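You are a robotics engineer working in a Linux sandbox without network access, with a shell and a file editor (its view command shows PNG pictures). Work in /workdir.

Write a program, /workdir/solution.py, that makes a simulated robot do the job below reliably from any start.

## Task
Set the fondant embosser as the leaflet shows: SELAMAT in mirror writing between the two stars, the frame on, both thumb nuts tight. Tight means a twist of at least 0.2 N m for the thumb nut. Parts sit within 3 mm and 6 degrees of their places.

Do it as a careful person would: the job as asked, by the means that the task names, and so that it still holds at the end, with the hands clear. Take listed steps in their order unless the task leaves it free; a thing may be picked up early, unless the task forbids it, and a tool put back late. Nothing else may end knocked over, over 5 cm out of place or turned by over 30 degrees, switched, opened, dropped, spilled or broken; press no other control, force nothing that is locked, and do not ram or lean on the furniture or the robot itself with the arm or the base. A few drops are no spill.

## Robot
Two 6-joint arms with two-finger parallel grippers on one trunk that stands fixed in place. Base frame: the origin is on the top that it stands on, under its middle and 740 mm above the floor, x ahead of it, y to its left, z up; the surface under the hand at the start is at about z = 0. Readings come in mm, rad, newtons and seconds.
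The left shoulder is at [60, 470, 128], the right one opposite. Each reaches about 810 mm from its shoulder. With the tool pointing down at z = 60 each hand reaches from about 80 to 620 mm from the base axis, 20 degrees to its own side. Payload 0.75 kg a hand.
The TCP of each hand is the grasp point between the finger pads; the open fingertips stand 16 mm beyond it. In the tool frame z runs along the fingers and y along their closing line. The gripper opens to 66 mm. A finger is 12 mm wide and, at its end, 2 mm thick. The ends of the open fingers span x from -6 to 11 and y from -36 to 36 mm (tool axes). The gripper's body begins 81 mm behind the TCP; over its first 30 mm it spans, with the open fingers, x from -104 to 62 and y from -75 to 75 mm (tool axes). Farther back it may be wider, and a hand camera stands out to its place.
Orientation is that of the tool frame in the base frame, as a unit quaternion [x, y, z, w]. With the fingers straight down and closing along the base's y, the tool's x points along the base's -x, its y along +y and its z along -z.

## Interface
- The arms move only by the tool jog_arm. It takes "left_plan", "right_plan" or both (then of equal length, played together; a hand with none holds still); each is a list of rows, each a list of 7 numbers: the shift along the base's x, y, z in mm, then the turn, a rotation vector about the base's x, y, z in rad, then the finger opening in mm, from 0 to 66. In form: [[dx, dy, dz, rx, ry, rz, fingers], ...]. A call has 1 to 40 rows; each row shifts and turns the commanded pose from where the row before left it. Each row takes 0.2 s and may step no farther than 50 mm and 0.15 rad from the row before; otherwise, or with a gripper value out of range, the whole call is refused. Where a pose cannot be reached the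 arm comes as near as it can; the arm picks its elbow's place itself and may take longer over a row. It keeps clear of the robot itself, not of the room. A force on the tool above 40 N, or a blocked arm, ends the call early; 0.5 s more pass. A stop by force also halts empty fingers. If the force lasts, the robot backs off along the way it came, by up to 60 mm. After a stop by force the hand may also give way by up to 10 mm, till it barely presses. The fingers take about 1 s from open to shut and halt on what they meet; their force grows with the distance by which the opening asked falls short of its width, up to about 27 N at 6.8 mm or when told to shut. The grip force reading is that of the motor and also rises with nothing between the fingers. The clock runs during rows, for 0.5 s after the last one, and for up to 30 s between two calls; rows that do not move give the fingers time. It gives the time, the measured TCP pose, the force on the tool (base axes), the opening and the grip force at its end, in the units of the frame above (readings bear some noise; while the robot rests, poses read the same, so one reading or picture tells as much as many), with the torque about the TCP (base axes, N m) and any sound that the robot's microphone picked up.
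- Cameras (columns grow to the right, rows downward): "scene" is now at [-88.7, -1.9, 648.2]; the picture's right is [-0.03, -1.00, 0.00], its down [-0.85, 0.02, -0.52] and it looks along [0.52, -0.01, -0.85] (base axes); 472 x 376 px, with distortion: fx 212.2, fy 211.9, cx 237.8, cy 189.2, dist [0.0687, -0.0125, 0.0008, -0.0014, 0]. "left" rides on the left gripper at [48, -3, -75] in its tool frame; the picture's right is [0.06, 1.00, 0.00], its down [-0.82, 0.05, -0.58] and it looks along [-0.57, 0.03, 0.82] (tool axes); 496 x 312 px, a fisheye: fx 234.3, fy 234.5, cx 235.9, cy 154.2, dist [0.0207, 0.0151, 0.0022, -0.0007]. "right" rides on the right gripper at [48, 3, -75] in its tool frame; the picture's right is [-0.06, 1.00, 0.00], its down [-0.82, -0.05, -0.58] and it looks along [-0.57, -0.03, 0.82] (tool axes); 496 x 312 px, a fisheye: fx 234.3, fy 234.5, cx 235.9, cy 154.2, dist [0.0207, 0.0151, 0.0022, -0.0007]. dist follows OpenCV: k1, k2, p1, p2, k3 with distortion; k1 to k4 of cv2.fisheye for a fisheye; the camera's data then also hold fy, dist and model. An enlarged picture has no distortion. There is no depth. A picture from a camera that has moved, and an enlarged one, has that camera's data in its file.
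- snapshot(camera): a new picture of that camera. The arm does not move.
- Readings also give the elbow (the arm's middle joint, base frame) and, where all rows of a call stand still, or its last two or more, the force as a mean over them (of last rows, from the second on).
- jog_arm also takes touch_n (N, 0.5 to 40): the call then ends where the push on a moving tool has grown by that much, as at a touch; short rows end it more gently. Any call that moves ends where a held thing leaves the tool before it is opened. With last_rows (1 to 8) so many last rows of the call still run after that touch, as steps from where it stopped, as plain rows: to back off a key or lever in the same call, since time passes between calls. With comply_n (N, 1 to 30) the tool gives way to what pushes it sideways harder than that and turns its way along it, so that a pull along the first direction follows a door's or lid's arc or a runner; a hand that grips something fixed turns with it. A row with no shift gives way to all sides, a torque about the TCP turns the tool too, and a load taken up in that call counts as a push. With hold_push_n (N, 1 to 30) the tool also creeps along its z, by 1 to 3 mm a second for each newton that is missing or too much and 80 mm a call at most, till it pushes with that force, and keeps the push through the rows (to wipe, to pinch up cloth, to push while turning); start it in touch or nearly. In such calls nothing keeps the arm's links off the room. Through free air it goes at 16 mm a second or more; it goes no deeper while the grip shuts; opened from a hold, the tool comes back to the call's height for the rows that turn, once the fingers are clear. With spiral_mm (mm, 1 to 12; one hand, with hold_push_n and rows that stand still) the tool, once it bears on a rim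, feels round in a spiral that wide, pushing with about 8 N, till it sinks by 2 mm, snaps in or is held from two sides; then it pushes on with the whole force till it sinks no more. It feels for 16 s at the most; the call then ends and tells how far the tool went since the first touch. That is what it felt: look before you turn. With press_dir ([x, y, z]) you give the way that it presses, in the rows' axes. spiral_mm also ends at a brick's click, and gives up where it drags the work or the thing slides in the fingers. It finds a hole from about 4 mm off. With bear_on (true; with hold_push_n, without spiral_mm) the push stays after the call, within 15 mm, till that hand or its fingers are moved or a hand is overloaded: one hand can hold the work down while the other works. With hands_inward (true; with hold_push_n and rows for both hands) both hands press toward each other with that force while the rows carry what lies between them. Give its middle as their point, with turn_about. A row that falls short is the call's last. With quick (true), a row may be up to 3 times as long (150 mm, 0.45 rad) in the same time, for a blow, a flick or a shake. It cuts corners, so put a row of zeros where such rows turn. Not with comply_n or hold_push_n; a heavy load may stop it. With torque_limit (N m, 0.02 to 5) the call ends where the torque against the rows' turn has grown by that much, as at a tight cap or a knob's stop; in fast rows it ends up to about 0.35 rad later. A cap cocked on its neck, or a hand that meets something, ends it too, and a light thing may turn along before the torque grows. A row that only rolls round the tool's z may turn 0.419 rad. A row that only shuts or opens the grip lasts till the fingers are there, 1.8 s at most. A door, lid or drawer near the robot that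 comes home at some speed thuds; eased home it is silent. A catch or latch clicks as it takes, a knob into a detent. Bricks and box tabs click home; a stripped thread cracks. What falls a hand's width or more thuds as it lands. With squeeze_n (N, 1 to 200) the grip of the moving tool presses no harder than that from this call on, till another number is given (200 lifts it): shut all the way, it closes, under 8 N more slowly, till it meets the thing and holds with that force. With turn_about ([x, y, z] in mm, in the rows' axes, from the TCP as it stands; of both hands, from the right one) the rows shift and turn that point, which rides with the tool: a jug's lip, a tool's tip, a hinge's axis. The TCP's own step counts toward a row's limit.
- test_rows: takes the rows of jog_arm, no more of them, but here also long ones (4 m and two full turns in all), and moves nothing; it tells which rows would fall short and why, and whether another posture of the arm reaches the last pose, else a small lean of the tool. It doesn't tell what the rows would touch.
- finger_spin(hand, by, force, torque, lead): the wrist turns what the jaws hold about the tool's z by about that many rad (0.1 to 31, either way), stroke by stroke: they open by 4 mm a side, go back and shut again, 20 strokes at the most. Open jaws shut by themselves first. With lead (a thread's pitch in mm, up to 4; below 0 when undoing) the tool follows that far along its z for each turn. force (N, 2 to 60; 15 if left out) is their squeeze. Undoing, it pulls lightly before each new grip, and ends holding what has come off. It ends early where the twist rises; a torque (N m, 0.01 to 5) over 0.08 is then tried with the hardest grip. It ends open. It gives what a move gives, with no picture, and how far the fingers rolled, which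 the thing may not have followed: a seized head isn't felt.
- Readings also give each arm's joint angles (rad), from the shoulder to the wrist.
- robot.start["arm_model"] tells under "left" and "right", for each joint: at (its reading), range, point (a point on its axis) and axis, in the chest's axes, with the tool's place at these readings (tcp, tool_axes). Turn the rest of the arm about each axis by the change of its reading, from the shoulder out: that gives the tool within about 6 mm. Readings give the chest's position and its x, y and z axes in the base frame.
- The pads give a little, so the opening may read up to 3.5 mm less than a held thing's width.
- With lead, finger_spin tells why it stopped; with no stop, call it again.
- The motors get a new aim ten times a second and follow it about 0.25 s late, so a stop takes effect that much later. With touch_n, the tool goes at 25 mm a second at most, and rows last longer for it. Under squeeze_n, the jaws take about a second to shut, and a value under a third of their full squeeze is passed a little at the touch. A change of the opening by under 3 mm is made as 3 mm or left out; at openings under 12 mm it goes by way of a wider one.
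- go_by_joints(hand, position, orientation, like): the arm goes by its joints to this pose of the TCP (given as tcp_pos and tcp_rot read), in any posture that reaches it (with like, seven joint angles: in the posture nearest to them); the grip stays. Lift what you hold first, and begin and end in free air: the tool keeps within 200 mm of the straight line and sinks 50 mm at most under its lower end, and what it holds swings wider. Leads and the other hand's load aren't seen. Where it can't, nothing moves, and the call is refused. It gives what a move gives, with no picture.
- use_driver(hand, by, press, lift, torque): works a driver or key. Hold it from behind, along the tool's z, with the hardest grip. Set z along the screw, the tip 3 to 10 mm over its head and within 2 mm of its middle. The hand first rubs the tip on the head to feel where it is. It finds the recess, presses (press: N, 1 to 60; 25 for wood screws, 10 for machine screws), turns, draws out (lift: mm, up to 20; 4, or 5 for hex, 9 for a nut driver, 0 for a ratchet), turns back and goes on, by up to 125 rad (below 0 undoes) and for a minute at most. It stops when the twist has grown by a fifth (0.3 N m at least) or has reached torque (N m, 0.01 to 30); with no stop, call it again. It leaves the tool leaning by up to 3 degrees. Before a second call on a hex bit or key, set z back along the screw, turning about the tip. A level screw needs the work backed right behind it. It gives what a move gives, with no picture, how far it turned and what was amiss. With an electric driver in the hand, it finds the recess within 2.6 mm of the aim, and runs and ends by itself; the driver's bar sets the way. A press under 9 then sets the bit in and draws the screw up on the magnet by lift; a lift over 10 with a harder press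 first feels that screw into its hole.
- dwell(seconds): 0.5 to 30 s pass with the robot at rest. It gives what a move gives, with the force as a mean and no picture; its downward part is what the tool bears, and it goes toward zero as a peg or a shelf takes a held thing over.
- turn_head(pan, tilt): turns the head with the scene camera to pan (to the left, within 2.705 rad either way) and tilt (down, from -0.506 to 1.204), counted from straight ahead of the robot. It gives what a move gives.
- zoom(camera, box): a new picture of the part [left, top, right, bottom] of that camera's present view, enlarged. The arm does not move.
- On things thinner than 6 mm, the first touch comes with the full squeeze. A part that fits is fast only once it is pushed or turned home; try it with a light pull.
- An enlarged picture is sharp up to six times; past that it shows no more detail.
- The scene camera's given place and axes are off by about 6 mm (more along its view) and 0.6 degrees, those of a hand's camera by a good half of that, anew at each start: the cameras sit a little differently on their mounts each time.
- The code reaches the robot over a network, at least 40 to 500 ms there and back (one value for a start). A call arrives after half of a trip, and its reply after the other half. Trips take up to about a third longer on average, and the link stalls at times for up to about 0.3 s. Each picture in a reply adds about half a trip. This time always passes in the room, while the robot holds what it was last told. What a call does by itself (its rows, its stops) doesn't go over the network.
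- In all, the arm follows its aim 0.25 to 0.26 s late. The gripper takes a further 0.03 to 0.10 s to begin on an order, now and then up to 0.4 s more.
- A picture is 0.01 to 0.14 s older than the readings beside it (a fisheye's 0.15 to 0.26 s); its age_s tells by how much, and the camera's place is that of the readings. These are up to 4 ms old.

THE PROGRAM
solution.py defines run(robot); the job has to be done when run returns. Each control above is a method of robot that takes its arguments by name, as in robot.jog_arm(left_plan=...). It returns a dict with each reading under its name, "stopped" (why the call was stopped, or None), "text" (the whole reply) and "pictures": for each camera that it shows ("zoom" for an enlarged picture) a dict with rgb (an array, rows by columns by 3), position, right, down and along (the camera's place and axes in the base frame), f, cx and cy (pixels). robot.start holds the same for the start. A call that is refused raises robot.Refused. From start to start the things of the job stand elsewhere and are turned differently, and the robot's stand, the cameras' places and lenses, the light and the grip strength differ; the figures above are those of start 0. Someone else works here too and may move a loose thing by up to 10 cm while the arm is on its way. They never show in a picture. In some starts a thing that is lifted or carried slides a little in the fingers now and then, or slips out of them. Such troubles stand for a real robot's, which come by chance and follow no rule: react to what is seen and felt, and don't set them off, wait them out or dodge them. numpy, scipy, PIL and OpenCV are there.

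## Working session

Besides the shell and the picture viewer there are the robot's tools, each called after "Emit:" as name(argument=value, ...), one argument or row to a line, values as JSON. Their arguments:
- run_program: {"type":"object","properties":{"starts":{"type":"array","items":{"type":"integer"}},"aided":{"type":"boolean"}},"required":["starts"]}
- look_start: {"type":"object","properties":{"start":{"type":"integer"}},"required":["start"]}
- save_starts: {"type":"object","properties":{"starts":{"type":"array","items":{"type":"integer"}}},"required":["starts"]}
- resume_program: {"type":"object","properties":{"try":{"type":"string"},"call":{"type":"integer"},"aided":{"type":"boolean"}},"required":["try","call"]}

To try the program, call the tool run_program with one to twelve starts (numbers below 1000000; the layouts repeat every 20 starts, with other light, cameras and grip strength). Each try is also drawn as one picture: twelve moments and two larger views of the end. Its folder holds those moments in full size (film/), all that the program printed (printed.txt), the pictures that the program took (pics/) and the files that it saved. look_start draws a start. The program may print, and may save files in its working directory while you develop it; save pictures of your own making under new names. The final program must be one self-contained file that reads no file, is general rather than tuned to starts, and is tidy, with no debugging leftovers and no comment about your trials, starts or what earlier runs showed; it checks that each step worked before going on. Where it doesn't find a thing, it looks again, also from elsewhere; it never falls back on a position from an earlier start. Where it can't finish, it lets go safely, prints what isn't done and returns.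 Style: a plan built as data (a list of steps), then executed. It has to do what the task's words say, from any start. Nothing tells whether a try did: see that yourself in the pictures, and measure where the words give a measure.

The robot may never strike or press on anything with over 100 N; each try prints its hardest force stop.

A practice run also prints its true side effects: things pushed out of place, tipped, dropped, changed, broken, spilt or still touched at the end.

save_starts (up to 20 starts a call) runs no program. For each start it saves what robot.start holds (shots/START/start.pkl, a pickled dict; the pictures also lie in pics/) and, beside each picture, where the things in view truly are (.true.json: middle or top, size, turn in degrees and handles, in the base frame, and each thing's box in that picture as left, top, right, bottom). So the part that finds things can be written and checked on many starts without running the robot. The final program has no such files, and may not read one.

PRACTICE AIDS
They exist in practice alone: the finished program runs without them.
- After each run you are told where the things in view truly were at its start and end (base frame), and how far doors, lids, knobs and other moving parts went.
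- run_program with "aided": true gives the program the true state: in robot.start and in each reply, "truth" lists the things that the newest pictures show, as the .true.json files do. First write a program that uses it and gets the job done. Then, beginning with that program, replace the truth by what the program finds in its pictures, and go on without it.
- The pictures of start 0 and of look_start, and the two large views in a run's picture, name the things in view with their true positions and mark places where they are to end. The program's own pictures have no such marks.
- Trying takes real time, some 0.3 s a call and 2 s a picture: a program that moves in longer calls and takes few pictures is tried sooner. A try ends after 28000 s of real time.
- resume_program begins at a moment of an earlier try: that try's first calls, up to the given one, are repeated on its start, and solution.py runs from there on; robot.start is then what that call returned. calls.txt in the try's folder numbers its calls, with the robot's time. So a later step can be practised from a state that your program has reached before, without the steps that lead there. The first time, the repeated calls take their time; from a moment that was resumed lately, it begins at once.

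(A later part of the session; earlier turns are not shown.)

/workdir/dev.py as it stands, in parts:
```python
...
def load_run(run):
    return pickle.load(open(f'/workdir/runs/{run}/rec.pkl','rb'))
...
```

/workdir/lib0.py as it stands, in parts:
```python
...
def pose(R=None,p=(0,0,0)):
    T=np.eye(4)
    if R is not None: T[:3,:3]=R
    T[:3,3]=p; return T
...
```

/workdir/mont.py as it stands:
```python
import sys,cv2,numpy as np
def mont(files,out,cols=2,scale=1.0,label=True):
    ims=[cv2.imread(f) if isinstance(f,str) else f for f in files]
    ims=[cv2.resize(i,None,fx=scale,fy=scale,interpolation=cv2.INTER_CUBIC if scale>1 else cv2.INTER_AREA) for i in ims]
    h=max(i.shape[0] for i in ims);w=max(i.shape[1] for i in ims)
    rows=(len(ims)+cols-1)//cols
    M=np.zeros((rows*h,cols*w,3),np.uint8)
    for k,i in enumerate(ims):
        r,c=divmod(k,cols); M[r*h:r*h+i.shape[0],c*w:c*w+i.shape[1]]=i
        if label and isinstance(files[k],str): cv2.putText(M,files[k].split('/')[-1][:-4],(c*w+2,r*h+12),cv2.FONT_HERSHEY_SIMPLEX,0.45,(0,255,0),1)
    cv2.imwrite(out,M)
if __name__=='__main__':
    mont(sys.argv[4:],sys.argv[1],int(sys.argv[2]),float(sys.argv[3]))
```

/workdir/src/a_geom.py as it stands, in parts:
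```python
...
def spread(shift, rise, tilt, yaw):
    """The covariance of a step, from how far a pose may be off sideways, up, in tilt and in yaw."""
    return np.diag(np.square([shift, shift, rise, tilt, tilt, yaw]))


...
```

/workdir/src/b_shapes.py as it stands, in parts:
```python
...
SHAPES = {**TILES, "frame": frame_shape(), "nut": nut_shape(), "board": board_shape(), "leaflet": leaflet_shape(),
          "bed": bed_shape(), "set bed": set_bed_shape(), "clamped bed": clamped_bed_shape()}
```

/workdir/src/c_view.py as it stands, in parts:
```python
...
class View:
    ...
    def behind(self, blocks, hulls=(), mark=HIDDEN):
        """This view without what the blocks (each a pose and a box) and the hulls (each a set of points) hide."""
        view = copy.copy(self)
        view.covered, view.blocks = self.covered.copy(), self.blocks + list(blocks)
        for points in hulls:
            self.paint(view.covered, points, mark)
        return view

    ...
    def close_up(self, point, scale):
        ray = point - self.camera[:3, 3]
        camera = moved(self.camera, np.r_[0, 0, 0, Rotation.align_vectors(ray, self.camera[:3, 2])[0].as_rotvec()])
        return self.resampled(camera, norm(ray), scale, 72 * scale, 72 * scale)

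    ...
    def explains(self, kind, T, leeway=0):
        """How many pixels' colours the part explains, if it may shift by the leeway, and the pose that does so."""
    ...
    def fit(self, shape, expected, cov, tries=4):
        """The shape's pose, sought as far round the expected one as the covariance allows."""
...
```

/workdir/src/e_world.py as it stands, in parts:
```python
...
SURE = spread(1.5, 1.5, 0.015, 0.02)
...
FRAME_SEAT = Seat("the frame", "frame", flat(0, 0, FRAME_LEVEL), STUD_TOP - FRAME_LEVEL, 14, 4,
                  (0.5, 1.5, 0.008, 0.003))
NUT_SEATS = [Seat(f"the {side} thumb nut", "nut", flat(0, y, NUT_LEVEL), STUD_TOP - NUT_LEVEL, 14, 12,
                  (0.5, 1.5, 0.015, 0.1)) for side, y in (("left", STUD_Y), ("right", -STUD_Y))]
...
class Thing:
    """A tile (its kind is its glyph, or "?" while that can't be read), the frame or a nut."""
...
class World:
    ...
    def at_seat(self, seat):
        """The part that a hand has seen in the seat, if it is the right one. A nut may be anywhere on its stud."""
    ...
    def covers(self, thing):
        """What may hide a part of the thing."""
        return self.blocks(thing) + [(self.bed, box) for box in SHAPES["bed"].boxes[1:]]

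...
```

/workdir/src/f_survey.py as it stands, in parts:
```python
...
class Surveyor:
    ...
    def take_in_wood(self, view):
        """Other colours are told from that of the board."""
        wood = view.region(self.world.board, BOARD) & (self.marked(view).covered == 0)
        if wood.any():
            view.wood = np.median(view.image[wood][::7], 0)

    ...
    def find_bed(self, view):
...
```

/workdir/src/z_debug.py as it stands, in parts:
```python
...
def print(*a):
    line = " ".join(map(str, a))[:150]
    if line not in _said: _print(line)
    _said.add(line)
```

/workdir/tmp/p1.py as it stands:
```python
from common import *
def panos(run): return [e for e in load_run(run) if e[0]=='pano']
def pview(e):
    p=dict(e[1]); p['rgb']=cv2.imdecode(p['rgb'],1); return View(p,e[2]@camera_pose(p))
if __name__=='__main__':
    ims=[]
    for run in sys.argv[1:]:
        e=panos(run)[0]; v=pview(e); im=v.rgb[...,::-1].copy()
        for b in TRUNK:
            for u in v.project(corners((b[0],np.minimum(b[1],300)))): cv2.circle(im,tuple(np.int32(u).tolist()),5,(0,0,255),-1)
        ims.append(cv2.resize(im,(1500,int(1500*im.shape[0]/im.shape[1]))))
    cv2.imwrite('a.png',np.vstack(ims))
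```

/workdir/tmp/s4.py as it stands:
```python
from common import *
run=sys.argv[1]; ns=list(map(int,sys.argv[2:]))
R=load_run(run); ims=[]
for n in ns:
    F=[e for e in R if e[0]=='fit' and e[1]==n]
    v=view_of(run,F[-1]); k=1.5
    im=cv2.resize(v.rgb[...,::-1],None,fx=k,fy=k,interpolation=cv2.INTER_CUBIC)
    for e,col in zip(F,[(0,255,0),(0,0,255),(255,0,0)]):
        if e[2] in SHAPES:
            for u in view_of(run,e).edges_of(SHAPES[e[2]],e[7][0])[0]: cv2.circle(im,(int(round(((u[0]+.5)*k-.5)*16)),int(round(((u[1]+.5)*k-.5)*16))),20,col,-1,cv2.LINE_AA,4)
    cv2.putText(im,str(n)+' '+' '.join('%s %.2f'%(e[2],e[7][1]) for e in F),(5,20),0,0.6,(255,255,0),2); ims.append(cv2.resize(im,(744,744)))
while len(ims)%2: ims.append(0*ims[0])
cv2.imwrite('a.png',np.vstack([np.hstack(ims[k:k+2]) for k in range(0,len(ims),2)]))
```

View /workdir/tmp/a.png

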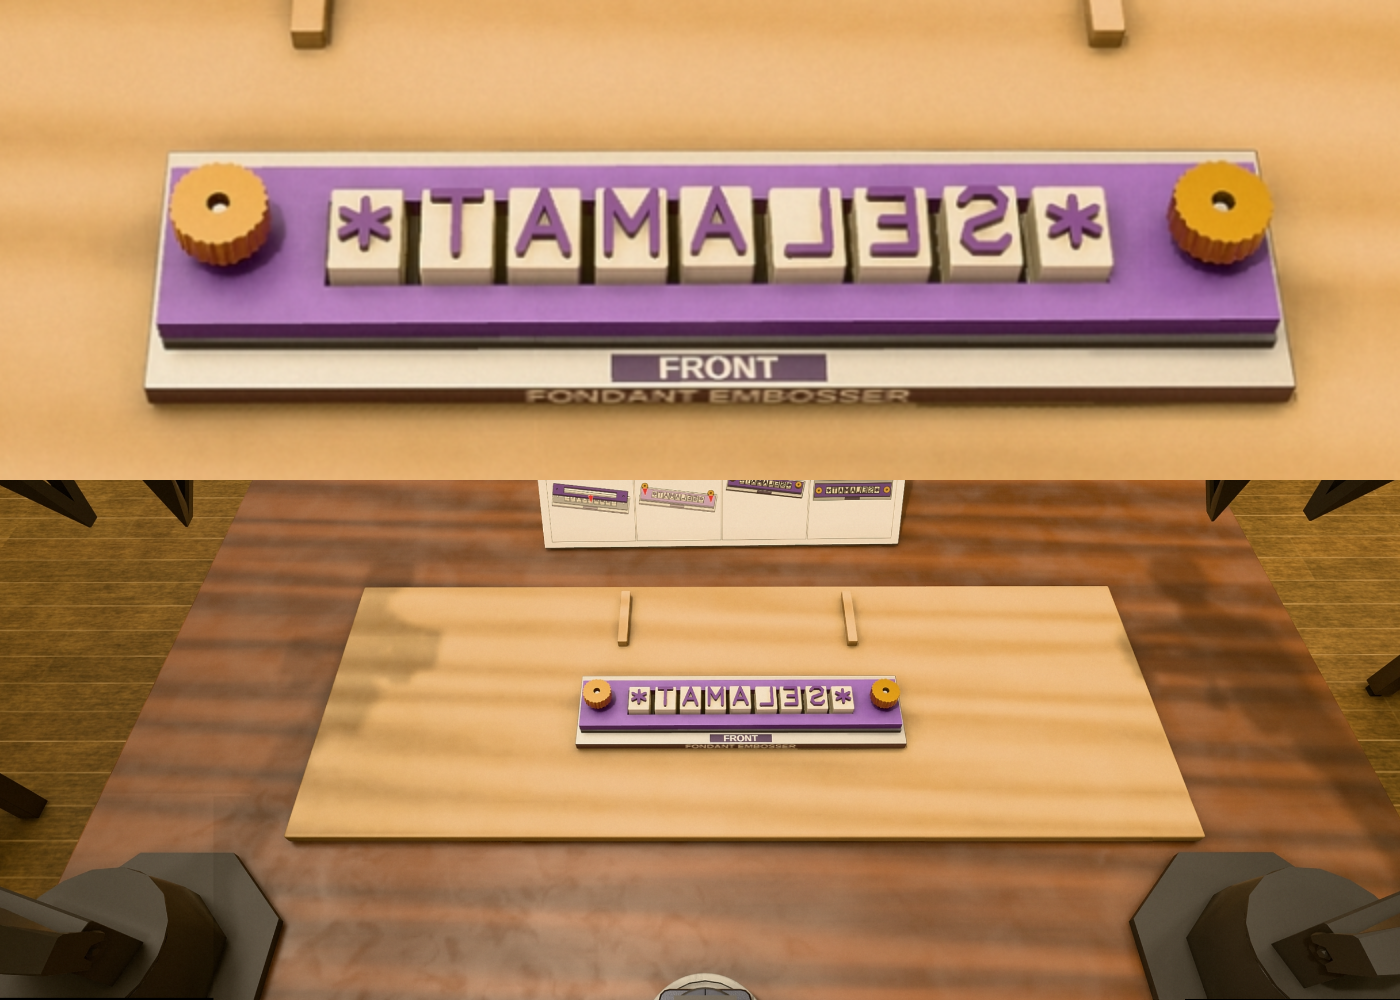

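```bash
cd /workdir/tmp && cat > s9.py <<'E'
from p1 import *
import dev,re
dev.note=lambda *a:None
for run in sys.argv[1:]:
    R=load_run(run); out=[]
    for c in R:
        if c[0]=='call':
            extra=[l for l in c[4].get('text','').split('\n') if not re.match(r'(time|left_|right_|chest|head|taken)',l)]
            if extra and c[2]=='jog_arm' and 'torque grew' not in str(extra): print(run,c[1],str(extra)[:200])
    for e in [e for e in R if e[0]=='pano'][1:]:
        v=pview(e); w=World(); S=Surveyor(None,w); w.board,w.bed=e[3],e[4]
        w.things=[Thing(kind,T,SURE if sure else 4*SURE) for kind,T,sure in e[5]]
        S.find_bed(v); S.take_in_wood(v); on=[bool(w.at_seat(s)) for s in NUT_SEATS]; w.things=[t for t in w.things if t.kind=='frame']
        for s,o in zip(NUT_SEATS,on):
            vv=v.behind(w.covers(None)); f=vv.fit(SHAPES['nut'],w.bed@s.pose,spread(1,3,0.01,0.015),2)
            out.append(('ON' if o else 'fr' if w.at_seat(FRAME_SEAT) else '-',round(f.share,2),round(vv.close_up(f.pose[:3,3],1).explains('nut',f.pose)[0])))
    print(run,*sorted(set(out)),flush=True)
E
(python3 s9.py 043_start10{0,1,2,3,4,5} 040_start36 > o1.txt 2>&1 &); python3 s9.py 043_start10{6,7,8,9} 043_start11{0,1} 040_start39; sleep 15; cat o1.txt; grep -B3 -A0 TROUBLE ../runs/043_start10[1-9]/notes.txt | cut -c17-190
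```

```text
043_start106 1 ["left joints allow a turn about the tool's z of: [3.316, -2.618]"]
043_start106 2 ["right joints allow a turn about the tool's z of: [2.618, -3.316]"]
043_start106 23 ["left joints allow a turn about the tool's z of: [2.443, -3.491]"]
043_start106 26 ["left joints allow a turn about the tool's z of: [4.014, -1.92]"]
043_start106 28 ["left joints allow a turn about the tool's z of: [5.585, -0.524]"]
043_start106 30 ["left joints allow a turn about the tool's z of: [2.269, -3.665]"]
043_start106 31 ["left joints allow a turn about the tool's z of: [2.269, -3.665]"]
043_start106 33 ["left joints allow a turn about the tool's z of: [3.142, -2.793]"]
043_start106 34 ["right joints allow a turn about the tool's z of: [3.665, -2.269]"]
043_start106 37 ["right joints allow a turn about the tool's z of: [1.92, -4.189]"]
043_start106 39 ["right joints allow a turn about the tool's z of: [0.349, -5.585]"]
043_start106 41 ["right joints allow a turn about the tool's z of: [3.665, -2.443]"]
043_start106 42 ["right joints allow a turn about the tool's z of: [3.665, -2.443]"]
043_start106 44 ["right joints allow a turn about the tool's z of: [2.618, -3.316]"]
043_start106 45 ["left joints allow a turn about the tool's z of: [1.92, -4.014]"]
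043_start106 47 ["left joints allow a turn about the tool's z of: [1.92, -4.014]"]
043_start106 49 ["left joints allow a turn about the tool's z of: [1.92, -4.014]"]
043_start106 50 ["left joints allow a turn about the tool's z of: [1.92, -4.014]"]
043_start106 51 ["left joints allow a turn about the tool's z of: [1.92, -4.014]"]
043_start106 52 ["left joints allow a turn about the tool's z of: [1.92, -4.014]"]
043_start106 53 ["left joints allow a turn about the tool's z of: [2.269, -3.665]"]
043_start106 55 ["left joints allow a turn about the tool's z of: [2.269, -3.665]"]
043_start106 57 ["left joints allow a turn about the tool's z of: [2.269, -3.665]"]
043_start106 58 ["left joints allow a turn about the tool's z of: [2.269, -3.665]"]
043_start106 59 ["left joints allow a turn about the tool's z of: [2.269, -3.665]"]
043_start106 60 ["left joints allow a turn about the tool's z of: [2.269, -3.665]"]
043_start106 61 ["left joints allow a turn about the tool's z of: [2.269, -3.665]"]
043_start106 62 ["left joints allow a turn about the tool's z of: [2.269, -3.665]"]
043_start106 63 ["left joints allow a turn about the tool's z of: [2.269, -3.665]"]
043_start106 65 ["left joints allow a turn about the tool's z of: [2.269, -3.665]"]
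043_start106 67 ["left joints allow a turn about the tool's z of: [2.269, -3.665]"]
043_start106 68 ["left joints allow a turn about the tool's z of: [3.142, -2.793]"]
043_start106 69 ["right joints allow a turn about the tool's z of: [5.76, -0.175]"]
043_start106 70 ["right joints allow a turn about the tool's z of: [5.76, -0.349]"]
043_start106 72 ["right joints allow a turn about the tool's z of: [5.76, -0.175]"]
043_start106 74 ["right joints allow a turn about the tool's z of: [5.76, -0.175]"]
043_start106 75 ["right joints allow a turn about the tool's z of: [5.76, -0.175]"]
043_start106 76 ["right joints allow a turn about the tool's z of: [5.76, -0.175]"]
043_start106 77 ["right joints allow a turn about the tool's z of: [5.76, -0.175]"]
043_start106 78 ["right joints allow a turn about the tool's z of: [5.76, -0.175]"]
043_start106 79 ["right joints allow a turn about the tool's z of: [4.363, -1.571]"]
043_start106 81 ["right joints allow a turn about the tool's z of: [4.538, -1.571]"]
043_start106 82 ["right joints allow a turn about the tool's z of: [4.538, -1.571]"]
043_start106 83 ["right joints allow a turn about the tool's z of: [4.538, -1.571]"]
043_start106 84 ["right joints allow a turn about the tool's z of: [4.363, -1.571]"]
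043_start106 86 ["right joints allow a turn about the tool's z of: [2.618, -3.316]"]
043_start106 87 ["left joints allow a turn about the tool's z of: [0.524, -5.585]"]
043_start106 88 ["left joints allow a turn about the tool's z of: [0.524, -5.585]"]
043_start106 90 ["left joints allow a turn about the tool's z of: [0.524, -5.585]"]
043_start106 92 ["left joints allow a turn about the tool's z of: [0.524, -5.411]"]
043_start106 93 ["left joints allow a turn about the tool's z of: [0.524, -5.411]"]
043_start106 94 ["left joints allow a turn about the tool's z of: [0.524, -5.411]"]
043_start106 95 ["left joints allow a turn about the tool's z of: [0.524, -5.585]"]
043_start106 96 ["left joints allow a turn about the tool's z of: [0.698, -5.236]"]
043_start106 98 ["left joints allow a turn about the tool's z of: [0.698, -5.236]"]
043_start106 99 ["left joints allow a turn about the tool's z of: [0.698, -5.236]"]
043_start106 100 ["left joints allow a turn about the tool's z of: [0.698, -5.236]"]
043_start106 101 ["left joints allow a turn about the tool's z of: [0.873, -5.061]"]
043_start106 103 ["left joints allow a turn about the tool's z of: [1.745, -4.189]"]
043_start106 105 ["left joints allow a turn about the tool's z of: [4.887, -1.047]"]
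043_start106 106 ["left joints allow a turn about the tool's z of: [4.887, -1.047]"]
043_start106 108 ["left joints allow a turn about the tool's z of: [4.887, -1.047]"]
043_start106 110 ["left joints allow a turn about the tool's z of: [4.887, -1.047]"]
043_start106 111 ["left joints allow a turn about the tool's z of: [4.887, -1.047]"]
043_start106 112 ["left joints allow a turn about the tool's z of: [4.887, -1.047]"]
043_start106 113 ["left joints allow a turn about the tool's z of: [4.887, -1.047]"]
043_start106 114 ["left joints allow a turn about the tool's z of: [4.887, -1.047]"]
043_start106 115 ["left joints allow a turn about the tool's z of: [4.887, -1.047]"]
043_start106 116 ["left joints allow a turn about the tool's z of: [4.887, -1.047]"]
043_start106 117 ["left joints allow a turn about the tool's z of: [4.887, -1.047]"]
043_start106 118 ["left joints allow a turn about the tool's z of: [4.887, -1.047]"]
043_start106 119 ["left joints allow a turn about the tool's z of: [2.269, -3.665]"]
043_start106 121 ["left joints allow a turn about the tool's z of: [2.443, -3.665]"]
043_start106 123 ["left joints allow a turn about the tool's z of: [2.443, -3.665]"]
043_start106 124 ["left joints allow a turn about the tool's z of: [2.443, -3.665]"]
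043_start106 125 ["left joints allow a turn about the tool's z of: [2.269, -3.665]"]
043_start106 126 ["left joints allow a turn about the tool's z of: [2.269, -3.665]"]
043_start106 127 ["left joints allow a turn about the tool's z of: [2.443, -3.665]"]
043_start106 128 ["left joints allow a turn about the tool's z of: [2.443, -3.665]"]
043_start106 129 ["left joints allow a turn about the tool's z of: [2.443, -3.665]"]
043_start106 131 ["left joints allow a turn about the tool's z of: [2.443, -3.665]"]
043_start106 133 ["left joints allow a turn about the tool's z of: [2.269, -3.665]"]
043_start106 134 ["left joints allow a turn about the tool's z of: [5.411, -0.524]"]
043_start106 135 ["left joints allow a turn about the tool's z of: [5.585, -0.524]"]
043_start106 137 ["left joints allow a turn about the tool's z of: [5.585, -0.524]"]
043_start106 139 ["left joints allow a turn about the tool's z of: [5.585, -0.524]"]
043_start106 140 ["left joints allow a turn about the tool's z of: [5.585, -0.524]"]
043_start106 141 ["left joints allow a turn about the tool's z of: [5.585, -0.524]"]
043_start106 142 ["left joints allow a turn about the tool's z of: [5.585, -0.524]"]
043_start106 143 ["left joints allow a turn about the tool's z of: [5.585, -0.524]"]
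043_start106 144 ["left joints allow a turn about the tool's z of: [5.585, -0.524]"]
043_start106 145 ["left joints allow a turn about the tool's z of: [2.443, -3.491]"]
043_start106 146 ["left joints allow a turn about the tool's z of: [2.443, -3.665]"]
043_start106 148 ["left joints allow a turn about the tool's z of: [2.443, -3.665]"]
043_start106 150 ["left joints allow a turn about the tool's z of: [2.443, -3.665]"]
043_start106 152 ["left joints allow a turn about the tool's z of: [2.443, -3.665]"]
043_start106 154 ["left joints allow a turn about the tool's z of: [2.443, -3.665]"]
043_start106 155 ["left joints allow a turn about the tool's z of: [3.142, -2.793]"]
043_start106 156 ["right joints allow a turn about the tool's z of: [2.443, -3.491]"]
043_start106 158 ["right joints allow a turn about the tool's z of: [2.443, -3.491]"]
043_start106 160 ["right joints allow a turn about the tool's z of: [2.443, -3.491]"]
043_start106 161 ["right joints allow a turn about the tool's z of: [2.443, -3.491]"]
043_start106 162 ["right joints allow a turn about the tool's z of: [2.443, -3.491]"]
043_start106 163 ["right joints allow a turn about the tool's z of: [2.443, -3.491]"]
043_start106 164 ["right joints allow a turn about the tool's z of: [2.443, -3.491]"]
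043_start106 165 ["right joints allow a turn about the tool's z of: [2.443, -3.491]"]
043_start106 166 ["right joints allow a turn about the tool's z of: [3.491, -2.618]"]
043_start106 168 ["right joints allow a turn about the tool's z of: [3.491, -2.618]"]
043_start106 170 ["right joints allow a turn about the tool's z of: [3.491, -2.618]"]
043_start106 171 ["right joints allow a turn about the tool's z of: [3.491, -2.618]"]
043_start106 172 ["right joints allow a turn about the tool's z of: [3.491, -2.618]"]
043_start106 173 ["right joints allow a turn about the tool's z of: [3.491, -2.618]"]
043_start106 175 ["right joints allow a turn about the tool's z of: [3.491, -2.618]"]
043_start106 176 ["right joints allow a turn about the tool's z of: [3.491, -2.618]"]
043_start106 177 ["right joints allow a turn about the tool's z of: [3.491, -2.618]"]
043_start106 178 ["right joints allow a turn about the tool's z of: [3.491, -2.618]"]
043_start106 179 ["right joints allow a turn about the tool's z of: [3.491, -2.618]"]
043_start106 180 ["right joints allow a turn about the tool's z of: [3.491, -2.618]"]
043_start106 181 ["right joints allow a turn about the tool's z of: [3.491, -2.618]"]
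043_start106 182 ["right joints allow a turn about the tool's z of: [3.491, -2.618]"]
043_start106 184 ["right joints allow a turn about the tool's z of: [3.491, -2.618]"]
043_start106 186 ["right joints allow a turn about the tool's z of: [3.491, -2.618]"]
043_start106 187 ["right joints allow a turn about the tool's z of: [2.618, -3.316]"]
043_start106 188 ["left joints allow a turn about the tool's z of: [5.061, -1.047]"]
043_start106 190 ["left joints allow a turn about the tool's z of: [5.061, -0.873]"]
043_start106 192 ["left joints allow a turn about the tool's z of: [5.061, -0.873]"]
043_start106 193 ["left joints allow a turn about the tool's z of: [5.061, -0.873]"]
043_start106 194 ["left joints allow a turn about the tool's z of: [5.061, -0.873]"]
043_start106 195 ["left joints allow a turn about the tool's z of: [4.887, -1.047]"]
043_start106 196 ["left joints allow a turn about the tool's z of: [3.142, -2.793]"]
043_start106 198 ["left joints allow a turn about the tool's z of: [3.142, -2.793]"]
043_start106 199 ["left joints allow a turn about the tool's z of: [3.142, -2.793]"]
043_start106 200 ["left joints allow a turn about the tool's z of: [3.142, -2.793]"]
043_start106 201 ["left joints allow a turn about the tool's z of: [3.142, -2.793]"]
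043_start106 203 ["left joints allow a turn about the tool's z of: [3.316, -2.618]"]
043_start106 205 ["left joints allow a turn about the tool's z of: [3.316, -2.618]"]
043_start106 207 ["left joints allow a turn about the tool's z of: [3.316, -2.618]"]
043_start106 208 ["left joints allow a turn about the tool's z of: [3.316, -2.618]"]
043_start106 209 ["left joints allow a turn about the tool's z of: [3.316, -2.618]"]
043_start106 210 ["left joints allow a turn about the tool's z of: [3.316, -2.618]"]
043_start106 211 ["left joints allow a turn about the tool's z of: [3.316, -2.618]"]
043_start106 212 ["left joints allow a turn about the tool's z of: [3.316, -2.618]"]
043_start106 213 ["left joints allow a turn about the tool's z of: [5.585, -0.349]"]
043_start106 215 ["left joints allow a turn about the tool's z of: [5.585, -0.349]"]
043_start106 217 ["left joints allow a turn about the tool's z of: [5.585, -0.349]"]
043_start106 218 ["left joints allow a turn about the tool's z of: [5.585, -0.349]"]
043_start106 219 ["left joints allow a turn about the tool's z of: [5.585, -0.349]"]
043_start106 220 ["left joints allow a turn about the tool's z of: [5.585, -0.349]"]
043_start106 221 ["left joints allow a turn about the tool's z of: [5.585, -0.349]"]
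043_start106 222 ["left joints allow a turn about the tool's z of: [5.585, -0.349]"]
043_start106 223 ["left joints allow a turn about the tool's z of: [5.585, -0.349]"]
043_start106 224 ["left joints allow a turn about the tool's z of: [5.585, -0.349]"]
043_start106 226 ["left joints allow a turn about the tool's z of: [5.585, -0.349]"]
043_start106 228 ["left joints allow a turn about the tool's z of: [5.585, -0.349]"]
043_start106 229 ["left joints allow a turn about the tool's z of: [3.142, -2.793]"]
043_start106 230 ["right joints allow a turn about the tool's z of: [4.363, -1.745]"]
043_start106 232 ["right joints allow a turn about the tool's z of: [4.363, -1.571]"]
043_start106 234 ["right joints allow a turn about the tool's z of: [4.363, -1.571]"]
043_start106 235 ["right joints allow a turn about the tool's z of: [4.363, -1.571]"]
043_start106 236 ["right joints allow a turn about the tool's z of: [4.363, -1.571]"]
043_start106 237 ["right joints allow a turn about the tool's z of: [4.363, -1.571]"]
043_start106 238 ["right joints allow a turn about the tool's z of: [4.363, -1.571]"]
043_start106 239 ["right joints allow a turn about the tool's z of: [4.363, -1.571]"]
043_start106 240 ["right joints allow a turn about the tool's z of: [3.491, -2.443]"]
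043_start106 242 ["right joints allow a turn about the tool's z of: [3.491, -2.443]"]
043_start106 244 ["right joints allow a turn about the tool's z of: [3.491, -2.443]"]
043_start106 245 ["right joints allow a turn about the tool's z of: [3.491, -2.443]"]
043_start106 246 ["right joints allow a turn about the tool's z of: [3.491, -2.443]"]
043_start106 247 ["right joints allow a turn about the tool's z of: [3.491, -2.443]"]
043_start106 248 ["right joints allow a turn about the tool's z of: [3.491, -2.443]"]
043_start106 249 ["right joints allow a turn about the tool's z of: [3.491, -2.443]"]
043_start106 250 ["right joints allow a turn about the tool's z of: [3.491, -2.443]"]
043_start106 252 ["right joints allow a turn about the tool's z of: [3.491, -2.443]"]
043_start106 254 ["right joints allow a turn about the tool's z of: [3.491, -2.443]"]
043_start106 255 ["right joints allow a turn about the tool's z of: [2.618, -3.316]"]
043_start106 256 ["left joints allow a turn about the tool's z of: [2.967, -2.967]"]
043_start106 258 ["left joints allow a turn about the tool's z of: [2.967, -2.967]"]
< truncated lines 178-7112 >
...76, -0.349]"]
040_start36 587 ["left joints allow a turn about the tool's z of: [5.76, -0.349]"]
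040_start36 588 ["left joints allow a turn about the tool's z of: [5.76, -0.349]"]
040_start36 589 ["left joints allow a turn about the tool's z of: [5.76, -0.349]"]
040_start36 590 ["left joints allow a turn about the tool's z of: [5.76, -0.349]"]
040_start36 591 ["left joints allow a turn about the tool's z of: [0.349, -5.76]"]
040_start36 592 ["left joints allow a turn about the tool's z of: [0.349, -5.76]"]
040_start36 593 ["left joints allow a turn about the tool's z of: [0.349, -5.76]"]
040_start36 594 ["left joints allow a turn about the tool's z of: [5.76, -0.349]"]
040_start36 596 ["left joints allow a turn about the tool's z of: [5.76, -0.349]"]
040_start36 597 ["left joints allow a turn about the tool's z of: [5.585, -0.349]"]
040_start36 598 ["left joints allow a turn about the tool's z of: [5.585, -0.349]"]
040_start36 599 ["left joints allow a turn about the tool's z of: [5.585, -0.349]"]
040_start36 600 ["left joints allow a turn about the tool's z of: [5.585, -0.349]"]
040_start36 601 ["left joints allow a turn about the tool's z of: [0.349, -5.76]"]
040_start36 602 ["left joints allow a turn about the tool's z of: [0.349, -5.76]"]
040_start36 603 ["left joints allow a turn about the tool's z of: [0.349, -5.76]"]
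040_start36 604 ["left joints allow a turn about the tool's z of: [5.76, -0.349]"]
040_start36 606 ["left joints allow a turn about the tool's z of: [5.76, -0.349]"]
040_start36 607 ["left joints allow a turn about the tool's z of: [5.76, -0.349]"]
040_start36 608 ["left joints allow a turn about the tool's z of: [5.76, -0.349]"]
040_start36 609 ["left joints allow a turn about the tool's z of: [5.76, -0.349]"]
040_start36 610 ["left joints allow a turn about the tool's z of: [0.349, -5.76]"]
040_start36 611 ["left joints allow a turn about the tool's z of: [0.349, -5.76]"]
040_start36 612 ["left joints allow a turn about the tool's z of: [0.349, -5.76]"]
040_start36 613 ["left joints allow a turn about the tool's z of: [5.76, -0.349]"]
040_start36 615 ["left joints allow a turn about the tool's z of: [5.76, -0.349]"]
040_start36 616 ["left joints allow a turn about the tool's z of: [5.76, -0.349]"]
040_start36 617 ["left joints allow a turn about the tool's z of: [5.76, -0.349]"]
040_start36 618 ["left joints allow a turn about the tool's z of: [0.349, -5.76]"]
040_start36 619 ["left joints allow a turn about the tool's z of: [0.349, -5.76]"]
040_start36 620 ["left joints allow a turn about the tool's z of: [0.349, -5.76]"]
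040_start36 621 ["left joints allow a turn about the tool's z of: [5.76, -0.349]"]
040_start36 623 ["left joints allow a turn about the tool's z of: [5.76, -0.349]"]
040_start36 624 ["left joints allow a turn about the tool's z of: [5.585, -0.349]"]
040_start36 625 ["left joints allow a turn about the tool's z of: [5.76, -0.349]"]
040_start36 626 ["left joints allow a turn about the tool's z of: [5.76, -0.349]"]
040_start36 627 ["left joints allow a turn about the tool's z of: [5.76, -0.349]"]
040_start36 628 ["left joints allow a turn about the tool's z of: [5.76, -0.349]"]
040_start36 629 ["left joints allow a turn about the tool's z of: [5.76, -0.349]"]
040_start36 630 ["left joints allow a turn about the tool's z of: [0.349, -5.76]"]
040_start36 631 ["left joints allow a turn about the tool's z of: [0.349, -5.76]"]
040_start36 632 ["left joints allow a turn about the tool's z of: [0.349, -5.76]"]
040_start36 633 ["left joints allow a turn about the tool's z of: [5.76, -0.349]"]
040_start36 635 ["left joints allow a turn about the tool's z of: [5.76, -0.349]"]
040_start36 636 ["left joints allow a turn about the tool's z of: [5.76, -0.349]"]
040_start36 637 ["left joints allow a turn about the tool's z of: [5.76, -0.349]"]
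040_start36 638 ["left joints allow a turn about the tool's z of: [5.76, -0.349]"]
040_start36 639 ["left joints allow a turn about the tool's z of: [0.349, -5.76]"]
040_start36 640 ["left joints allow a turn about the tool's z of: [0.349, -5.76]"]
040_start36 641 ["left joints allow a turn about the tool's z of: [0.349, -5.76]"]
040_start36 642 ["left joints allow a turn about the tool's z of: [5.76, -0.349]"]
040_start36 644 ["left joints allow a turn about the tool's z of: [5.76, -0.349]"]
040_start36 645 ["left joints allow a turn about the tool's z of: [5.76, -0.349]"]
040_start36 646 ["left joints allow a turn about the tool's z of: [5.76, -0.349]"]
040_start36 647 ["left joints allow a turn about the tool's z of: [5.76, -0.349]"]
040_start36 648 ["left joints allow a turn about the tool's z of: [5.76, -0.349]"]
040_start36 650 ["left joints allow a turn about the tool's z of: [5.061, -0.873]"]
040_start36 651 ["left joints allow a turn about the tool's z of: [5.061, -0.873]"]
040_start36 652 ["left joints allow a turn about the tool's z of: [5.236, -0.873]"]
040_start36 654 ["left joints allow a turn about the tool's z of: [5.236, -0.873]"]
040_start36 655 ["left joints allow a turn about the tool's z of: [5.236, -0.873]"]
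040_start36 656 ["left joints allow a turn about the tool's z of: [5.236, -0.873]"]
040_start36 657 ["left joints allow a turn about the tool's z of: [5.236, -0.873]"]
040_start36 658 ["left joints allow a turn about the tool's z of: [5.236, -0.873]"]
040_start36 659 ["left joints allow a turn about the tool's z of: [5.236, -0.873]"]
040_start36 660 ["left joints allow a turn about the tool's z of: [5.061, -0.873]"]
040_start36 661 ["left joints allow a turn about the tool's z of: [5.061, -0.873]"]
040_start36 662 ["left joints allow a turn about the tool's z of: [5.061, -0.873]"]
040_start36 663 ["left joints allow a turn about the tool's z of: [5.061, -1.047]"]
040_start36 664 ["left joints allow a turn about the tool's z of: [4.887, -1.047]"]
040_start36 665 ["left joints allow a turn about the tool's z of: [4.887, -1.047]"]
040_start36 666 ["left joints allow a turn about the tool's z of: [4.887, -1.047]"]
040_start36 667 ["left joints allow a turn about the tool's z of: [4.887, -1.047]"]
040_start36 668 ["left joints allow a turn about the tool's z of: [4.887, -1.047]"]
040_start36 669 ["left joints allow a turn about the tool's z of: [2.443, -3.491]"]
040_start36 672 ["left joints allow a turn about the tool's z of: [3.316, -2.618]"]
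040_start36 674 ["left joints allow a turn about the tool's z of: [3.316, -2.618]"]
040_start36 694 ["left joints allow a turn about the tool's z of: [2.793, -3.142]"]
040_start36 696 ["left joints allow a turn about the tool's z of: [5.585, -0.349]"]
040_start36 698 ["left joints allow a turn about the tool's z of: [5.236, -0.698]"]
040_start36 700 ["left joints allow a turn about the tool's z of: [2.443, -3.491]"]
040_start36 701 ["left joints allow a turn about the tool's z of: [2.443, -3.491]"]
040_start36 703 ["left joints allow a turn about the tool's z of: [3.316, -2.618]"]
040_start36 704 ["right joints allow a turn about the tool's z of: [3.316, -2.618]"]
040_start36 706 ["right joints allow a turn about the tool's z of: [3.316, -2.618]"]
040_start36 707 ["right joints allow a turn about the tool's z of: [1.745, -4.189]"]
040_start36 709 ["right joints allow a turn about the tool's z of: [1.745, -4.189]"]
040_start36 711 ["right joints allow a turn about the tool's z of: [1.745, -4.189]"]
040_start36 712 ["right joints allow a turn about the tool's z of: [1.745, -4.189]"]
040_start36 713 ["right joints allow a turn about the tool's z of: [1.745, -4.189]"]
040_start36 714 ["right joints allow a turn about the tool's z of: [1.745, -4.189]"]
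040_start36 715 ["right joints allow a turn about the tool's z of: [1.745, -4.189]"]
040_start36 716 ["right joints allow a turn about the tool's z of: [1.745, -4.189]"]
040_start36 717 ["right joints allow a turn about the tool's z of: [1.745, -4.189]"]
040_start36 718 ["right joints allow a turn about the tool's z of: [1.745, -4.189]"]
040_start36 719 ["right joints allow a turn about the tool's z of: [1.745, -4.189]"]
040_start36 720 ["right joints allow a turn about the tool's z of: [1.745, -4.189]"]
040_start36 721 ["right joints allow a turn about the tool's z of: [1.745, -4.189]"]
040_start36 722 ["right joints allow a turn about the tool's z of: [1.745, -4.189]"]
040_start36 723 ["right joints allow a turn about the tool's z of: [3.665, -2.269]"]
040_start36 725 ["right joints allow a turn about the tool's z of: [4.014, -1.92]"]
040_start36 726 ["right joints allow a turn about the tool's z of: [4.014, -1.92]"]
040_start36 727 ["right joints allow a turn about the tool's z of: [4.014, -1.92]"]
040_start36 728 ["right joints allow a turn about the tool's z of: [4.014, -1.92]"]
040_start36 729 ["right joints allow a turn about the tool's z of: [2.618, -3.316]"]
040_start36 749 ["right joints allow a turn about the tool's z of: [4.363, -1.571]"]
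040_start36 751 ["right joints allow a turn about the tool's z of: [4.363, -1.745]"]
040_start36 752 ["right joints allow a turn about the tool's z of: [2.618, -3.316]"]
040_start36 772 ["right joints allow a turn about the tool's z of: [4.887, -1.047]"]
040_start36 774 ["right joints allow a turn about the tool's z of: [4.887, -1.222]"]
040_start36 775 ["right joints allow a turn about the tool's z of: [5.411, -0.524]"]
040_start36 777 ["right joints allow a turn about the tool's z of: [5.411, -0.524]"]
040_start36 778 ["right joints allow a turn about the tool's z of: [2.094, -3.84]"]
040_start36 779 ["right joints allow a turn about the tool's z of: [0.698, -5.236]"]
040_start36 781 ["right joints allow a turn about the tool's z of: [4.014, -1.92]"]
040_start36 782 ["right joints allow a turn about the tool's z of: [5.411, -0.524]"]
040_start36 784 ["right joints allow a turn about the tool's z of: [2.618, -3.316]"]
040_start36 804 ["right joints allow a turn about the tool's z of: [4.887, -1.222]"]
040_start36 806 ["right joints allow a turn about the tool's z of: [4.887, -1.222]"]
040_start36 807 ["right joints allow a turn about the tool's z of: [1.745, -4.189]"]
040_start36 808 ["right joints allow a turn about the tool's z of: [1.745, -4.189]"]
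040_start36 810 ["right joints allow a turn about the tool's z of: [1.745, -4.189]"]
040_start36 812 ["right joints allow a turn about the tool's z of: [1.745, -4.189]"]
040_start36 813 ["right joints allow a turn about the tool's z of: [1.745, -4.189]"]
040_start36 814 ["right joints allow a turn about the tool's z of: [1.745, -4.189]"]
040_start36 815 ["right joints allow a turn about the tool's z of: [1.745, -4.189]"]
040_start36 816 ["right joints allow a turn about the tool's z of: [1.745, -4.189]"]
040_start36 817 ["right joints allow a turn about the tool's z of: [1.745, -4.189]"]
040_start36 818 ["right joints allow a turn about the tool's z of: [1.745, -4.189]"]
040_start36 819 ["right joints allow a turn about the tool's z of: [1.745, -4.189]"]
040_start36 820 ["right joints allow a turn about the tool's z of: [1.745, -4.189]"]
040_start36 821 ["right joints allow a turn about the tool's z of: [1.745, -4.189]"]
040_start36 822 ["right joints allow a turn about the tool's z of: [3.316, -2.793]"]
040_start36 824 ["right joints allow a turn about the tool's z of: [3.491, -2.443]"]
040_start36 825 ["right joints allow a turn about the tool's z of: [3.491, -2.443]"]
040_start36 826 ["right joints allow a turn about the tool's z of: [3.491, -2.443]"]
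040_start36 827 ["right joints allow a turn about the tool's z of: [3.491, -2.443]"]
040_start36 828 ["right joints allow a turn about the tool's z of: [2.618, -3.316]"]
040_start36 848 ["right joints allow a turn about the tool's z of: [4.887, -1.047]"]
040_start36 850 ["right joints allow a turn about the tool's z of: [4.887, -1.047]"]
040_start36 851 ["right joints allow a turn about the tool's z of: [2.618, -3.316]"]
040_start36 871 ["right joints allow a turn about the tool's z of: [3.84, -2.094]"]
040_start36 873 ["right joints allow a turn about the tool's z of: [3.84, -2.094]"]
040_start36 874 ["right joints allow a turn about the tool's z of: [2.618, -3.316]"]
040_start36 ('-', 0.32, -683) ('-', 0.32, -680) ('-', 0.33, -680) ('-', 0.36, -687) ('-', 0.36, -681) ('-', 0.37, -690) ('-', 0.38, -690) ('-', 0.4, -687) ('ON', 0.78, 435) ('ON', 0.79, 432) ('ON', 0.79, 434) ('ON', 0.79, 435) ('ON', 0.79, 436) ('fr', 0.26, -686) ('fr', 0.26, -681) ('fr', 0.27, -686) ('fr', 0.29, -686) ('fr', 0.3, -688) ('fr', 0.31, -688) ('fr', 0.31, -687) ('fr', 0.32, -686)
t101/notes.txt-STEP seat the S in pocket 8 251 524.7
t101/notes.txt-leg S left False [415.37 192.94  13.88] tilt 0.79 [210.   0.  14.] lean 0.0 26
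t101/notes.txt-  see S 256 0.2 [ 1.11 -2.04  1.62  1.41  1.3  -0.23]
t101/notes.txt:TROUBLE the part is not where it was 

t103/notes.txt-STEP seat the S in pocket 8 229 412.2
t103/notes.txt-leg ? left False [505.45 231.08  22.37] tilt 134.76 [221.34 121.34  24.  ] lean 115.0 34
t103/notes.txt-  see ? 233 0.45 [-0.31 -3.07 -1.44 -0.51 -0.04 -2.88]
t103/notes.txt:TROUBLE the part is not where it was 

t103/notes.txt-STEP seat the S in pocket 8 261 495.5
t103/notes.txt-leg ? left False [501.73 228.51  11.87] tilt 73.84 [238.66  -8.66  24.  ] lean 90.0 23.5
t103/notes.txt-  see ? 263 0.51 [ 3.23 -1.57  1.01 -0.7  -1.53 -1.31]
t103/notes.txt:TROUBLE the part is not where it was 

t103/notes.txt-  see ? 305 0.72 [ 0.39  0.25 -2.04 -0.48  1.86  0.17]
t103/notes.txt-  settle 0 0.28 [ 0.48  0.55 -2.63  0.06 -0.21 -0.12]
t103/notes.txt-  see ? 310 0.48 [-6.36 -0.14 -0.6   0.05 -0.04 -0.59]
t103/notes.txt:TROUBLE the part is not where it was 

t105/notes.txt-  bed 57 0.83 [ 0.14  0.18 -0.2   0.03 -0.04 -0.  ]
t105/notes.txt-  OFF [-0.59  0.63  0.65  0.54  0.41  0.15] 0.86
t105/notes.txt-  see * 59 0.48 [ 0.81 -0.62  1.03 -0.38 -0.    0.81]
t105/notes.txt:TROUBLE the part is not where it was 

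t105/notes.txt-STEP seat the A in pocket 5 154 297.8
t105/notes.txt-leg A right True [175.95 130.36   9.57] tilt 31.61 [316.97 -37.96  26.  ] lean 0.0 26
t105/notes.txt-  see A 157 0.56 [-1.04 -0.19  1.13 -3.59 -0.61  3.07]
t105/notes.txt:TROUBLE the part is not where it was 

t106/notes.txt-STEP seat the S in pocket 8 290 650.6
t106/notes.txt-leg S left False [331.82 295.82  14.29] tilt 0.92 [210.   0.  14.] lean 0.0 26
t106/notes.txt-  see S 294 0.18 [-0.06 -0.03 -1.87  0.83 -0.31 -0.1 ]
t106/notes.txt:TROUBLE the part is not where it was 

t107/notes.txt-STEP seat the left thumb nut 413 912.9
t107/notes.txt-leg nut left True [218.58  -0.99  16.1 ] tilt 0.19 [316.62 100.44  39.  ] lean 0.0 27
t107/notes.txt-  see nut 416 0.2 [ 0.61 -0.44  0.27 -0.04 -0.19  0.06]
t107/notes.txt:TROUBLE the part is not where it was 

t109/notes.txt-STEP seat the T in pocket 2 67 140.9
t109/notes.txt-leg T right True [ 212.56 -138.74   14.83] tilt 1.95 [314.59  34.68  26.  ] lean 0.0 26
t109/notes.txt-  see T 72 0.29 [-4.14 -0.21  2.44 -0.96 -2.01  0.04]
t109/notes.txt:TROUBLE the part is not where it was 
```

```bash
cd /workdir/tmp && grep -v "joints allow" o1.txt | cut -c1-330; grep "out of reach" o1.txt | cut -c1-160 | head; python3 s4.py 043_start105 57 59 157 && cp a.png b.png && python3 s4.py 043_start103 233 263 305 310 && python3 -c "
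import cv2,numpy as np
a=cv2.imread('a.png');b=cv2.imread('b.png');cv2.imwrite('a.png',cv2.resize(np.hstack([b,a]),None,fx=0.62,fy=0.62,interpolation=cv2.INTER_AREA))"
```

```text
043_start100 ('-', 0.33, -687) ('-', 0.38, -683) ('ON', 0.8, -34) ('ON', 0.81, 455) ('ON', 0.81, 456) ('ON', 0.82, 455) ('fr', 0.8, -39) ('fr', 0.8, -36) ('fr', 0.8, -33)
043_start101 ('-', 0.35, -683) ('-', 0.36, -682) ('-', 0.41, -681) ('-', 0.43, -681) ('ON', 0.8, 412) ('ON', 0.8, 437)
043_start102 ('-', 0.33, -682) ('-', 0.36, -685) ('ON', 0.8, 381) ('ON', 0.83, 356)
043_start103 ('-', 0.33, -684) ('-', 0.34, -684) ('-', 0.34, -683) ('-', 0.36, -684) ('-', 0.39, -683) ('-', 0.41, -682) ('-', 0.43, -683) ('-', 0.43, -682) ('ON', 0.81, 460) ('ON', 0.82, 425)
043_start104 ('-', 0.33, -686) ('-', 0.37, -683) ('ON', 0.82, 415) ('ON', 0.82, 456)
043_start105 ('-', 0.38, -684) ('-', 0.38, -683) ('-', 0.41, -682) ('-', 0.42, -683) ('-', 0.42, -682) ('ON', 0.8, 398) ('ON', 0.82, 414)
040_start36 ('-', 0.32, -683) ('-', 0.32, -680) ('-', 0.33, -680) ('-', 0.36, -687) ('-', 0.36, -681) ('-', 0.37, -690) ('-', 0.38, -690) ('-', 0.4, -687) ('ON', 0.78, 435) ('ON', 0.79, 432) ('ON', 0.79, 434) ('ON', 0.79, 435) ('ON', 0.79, 436) ('fr', 0.26, -686) ('fr', 0.26, -681) ('fr', 0.27, -686) ('fr', 0.29, -686) ('fr', 0.
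043_start100 777 ["left hand out of reach, approached as far as the arm can: row 18 (row 18: the arm would meet the robot's body; short by 10.0 mm and 0.0 rad)"
```

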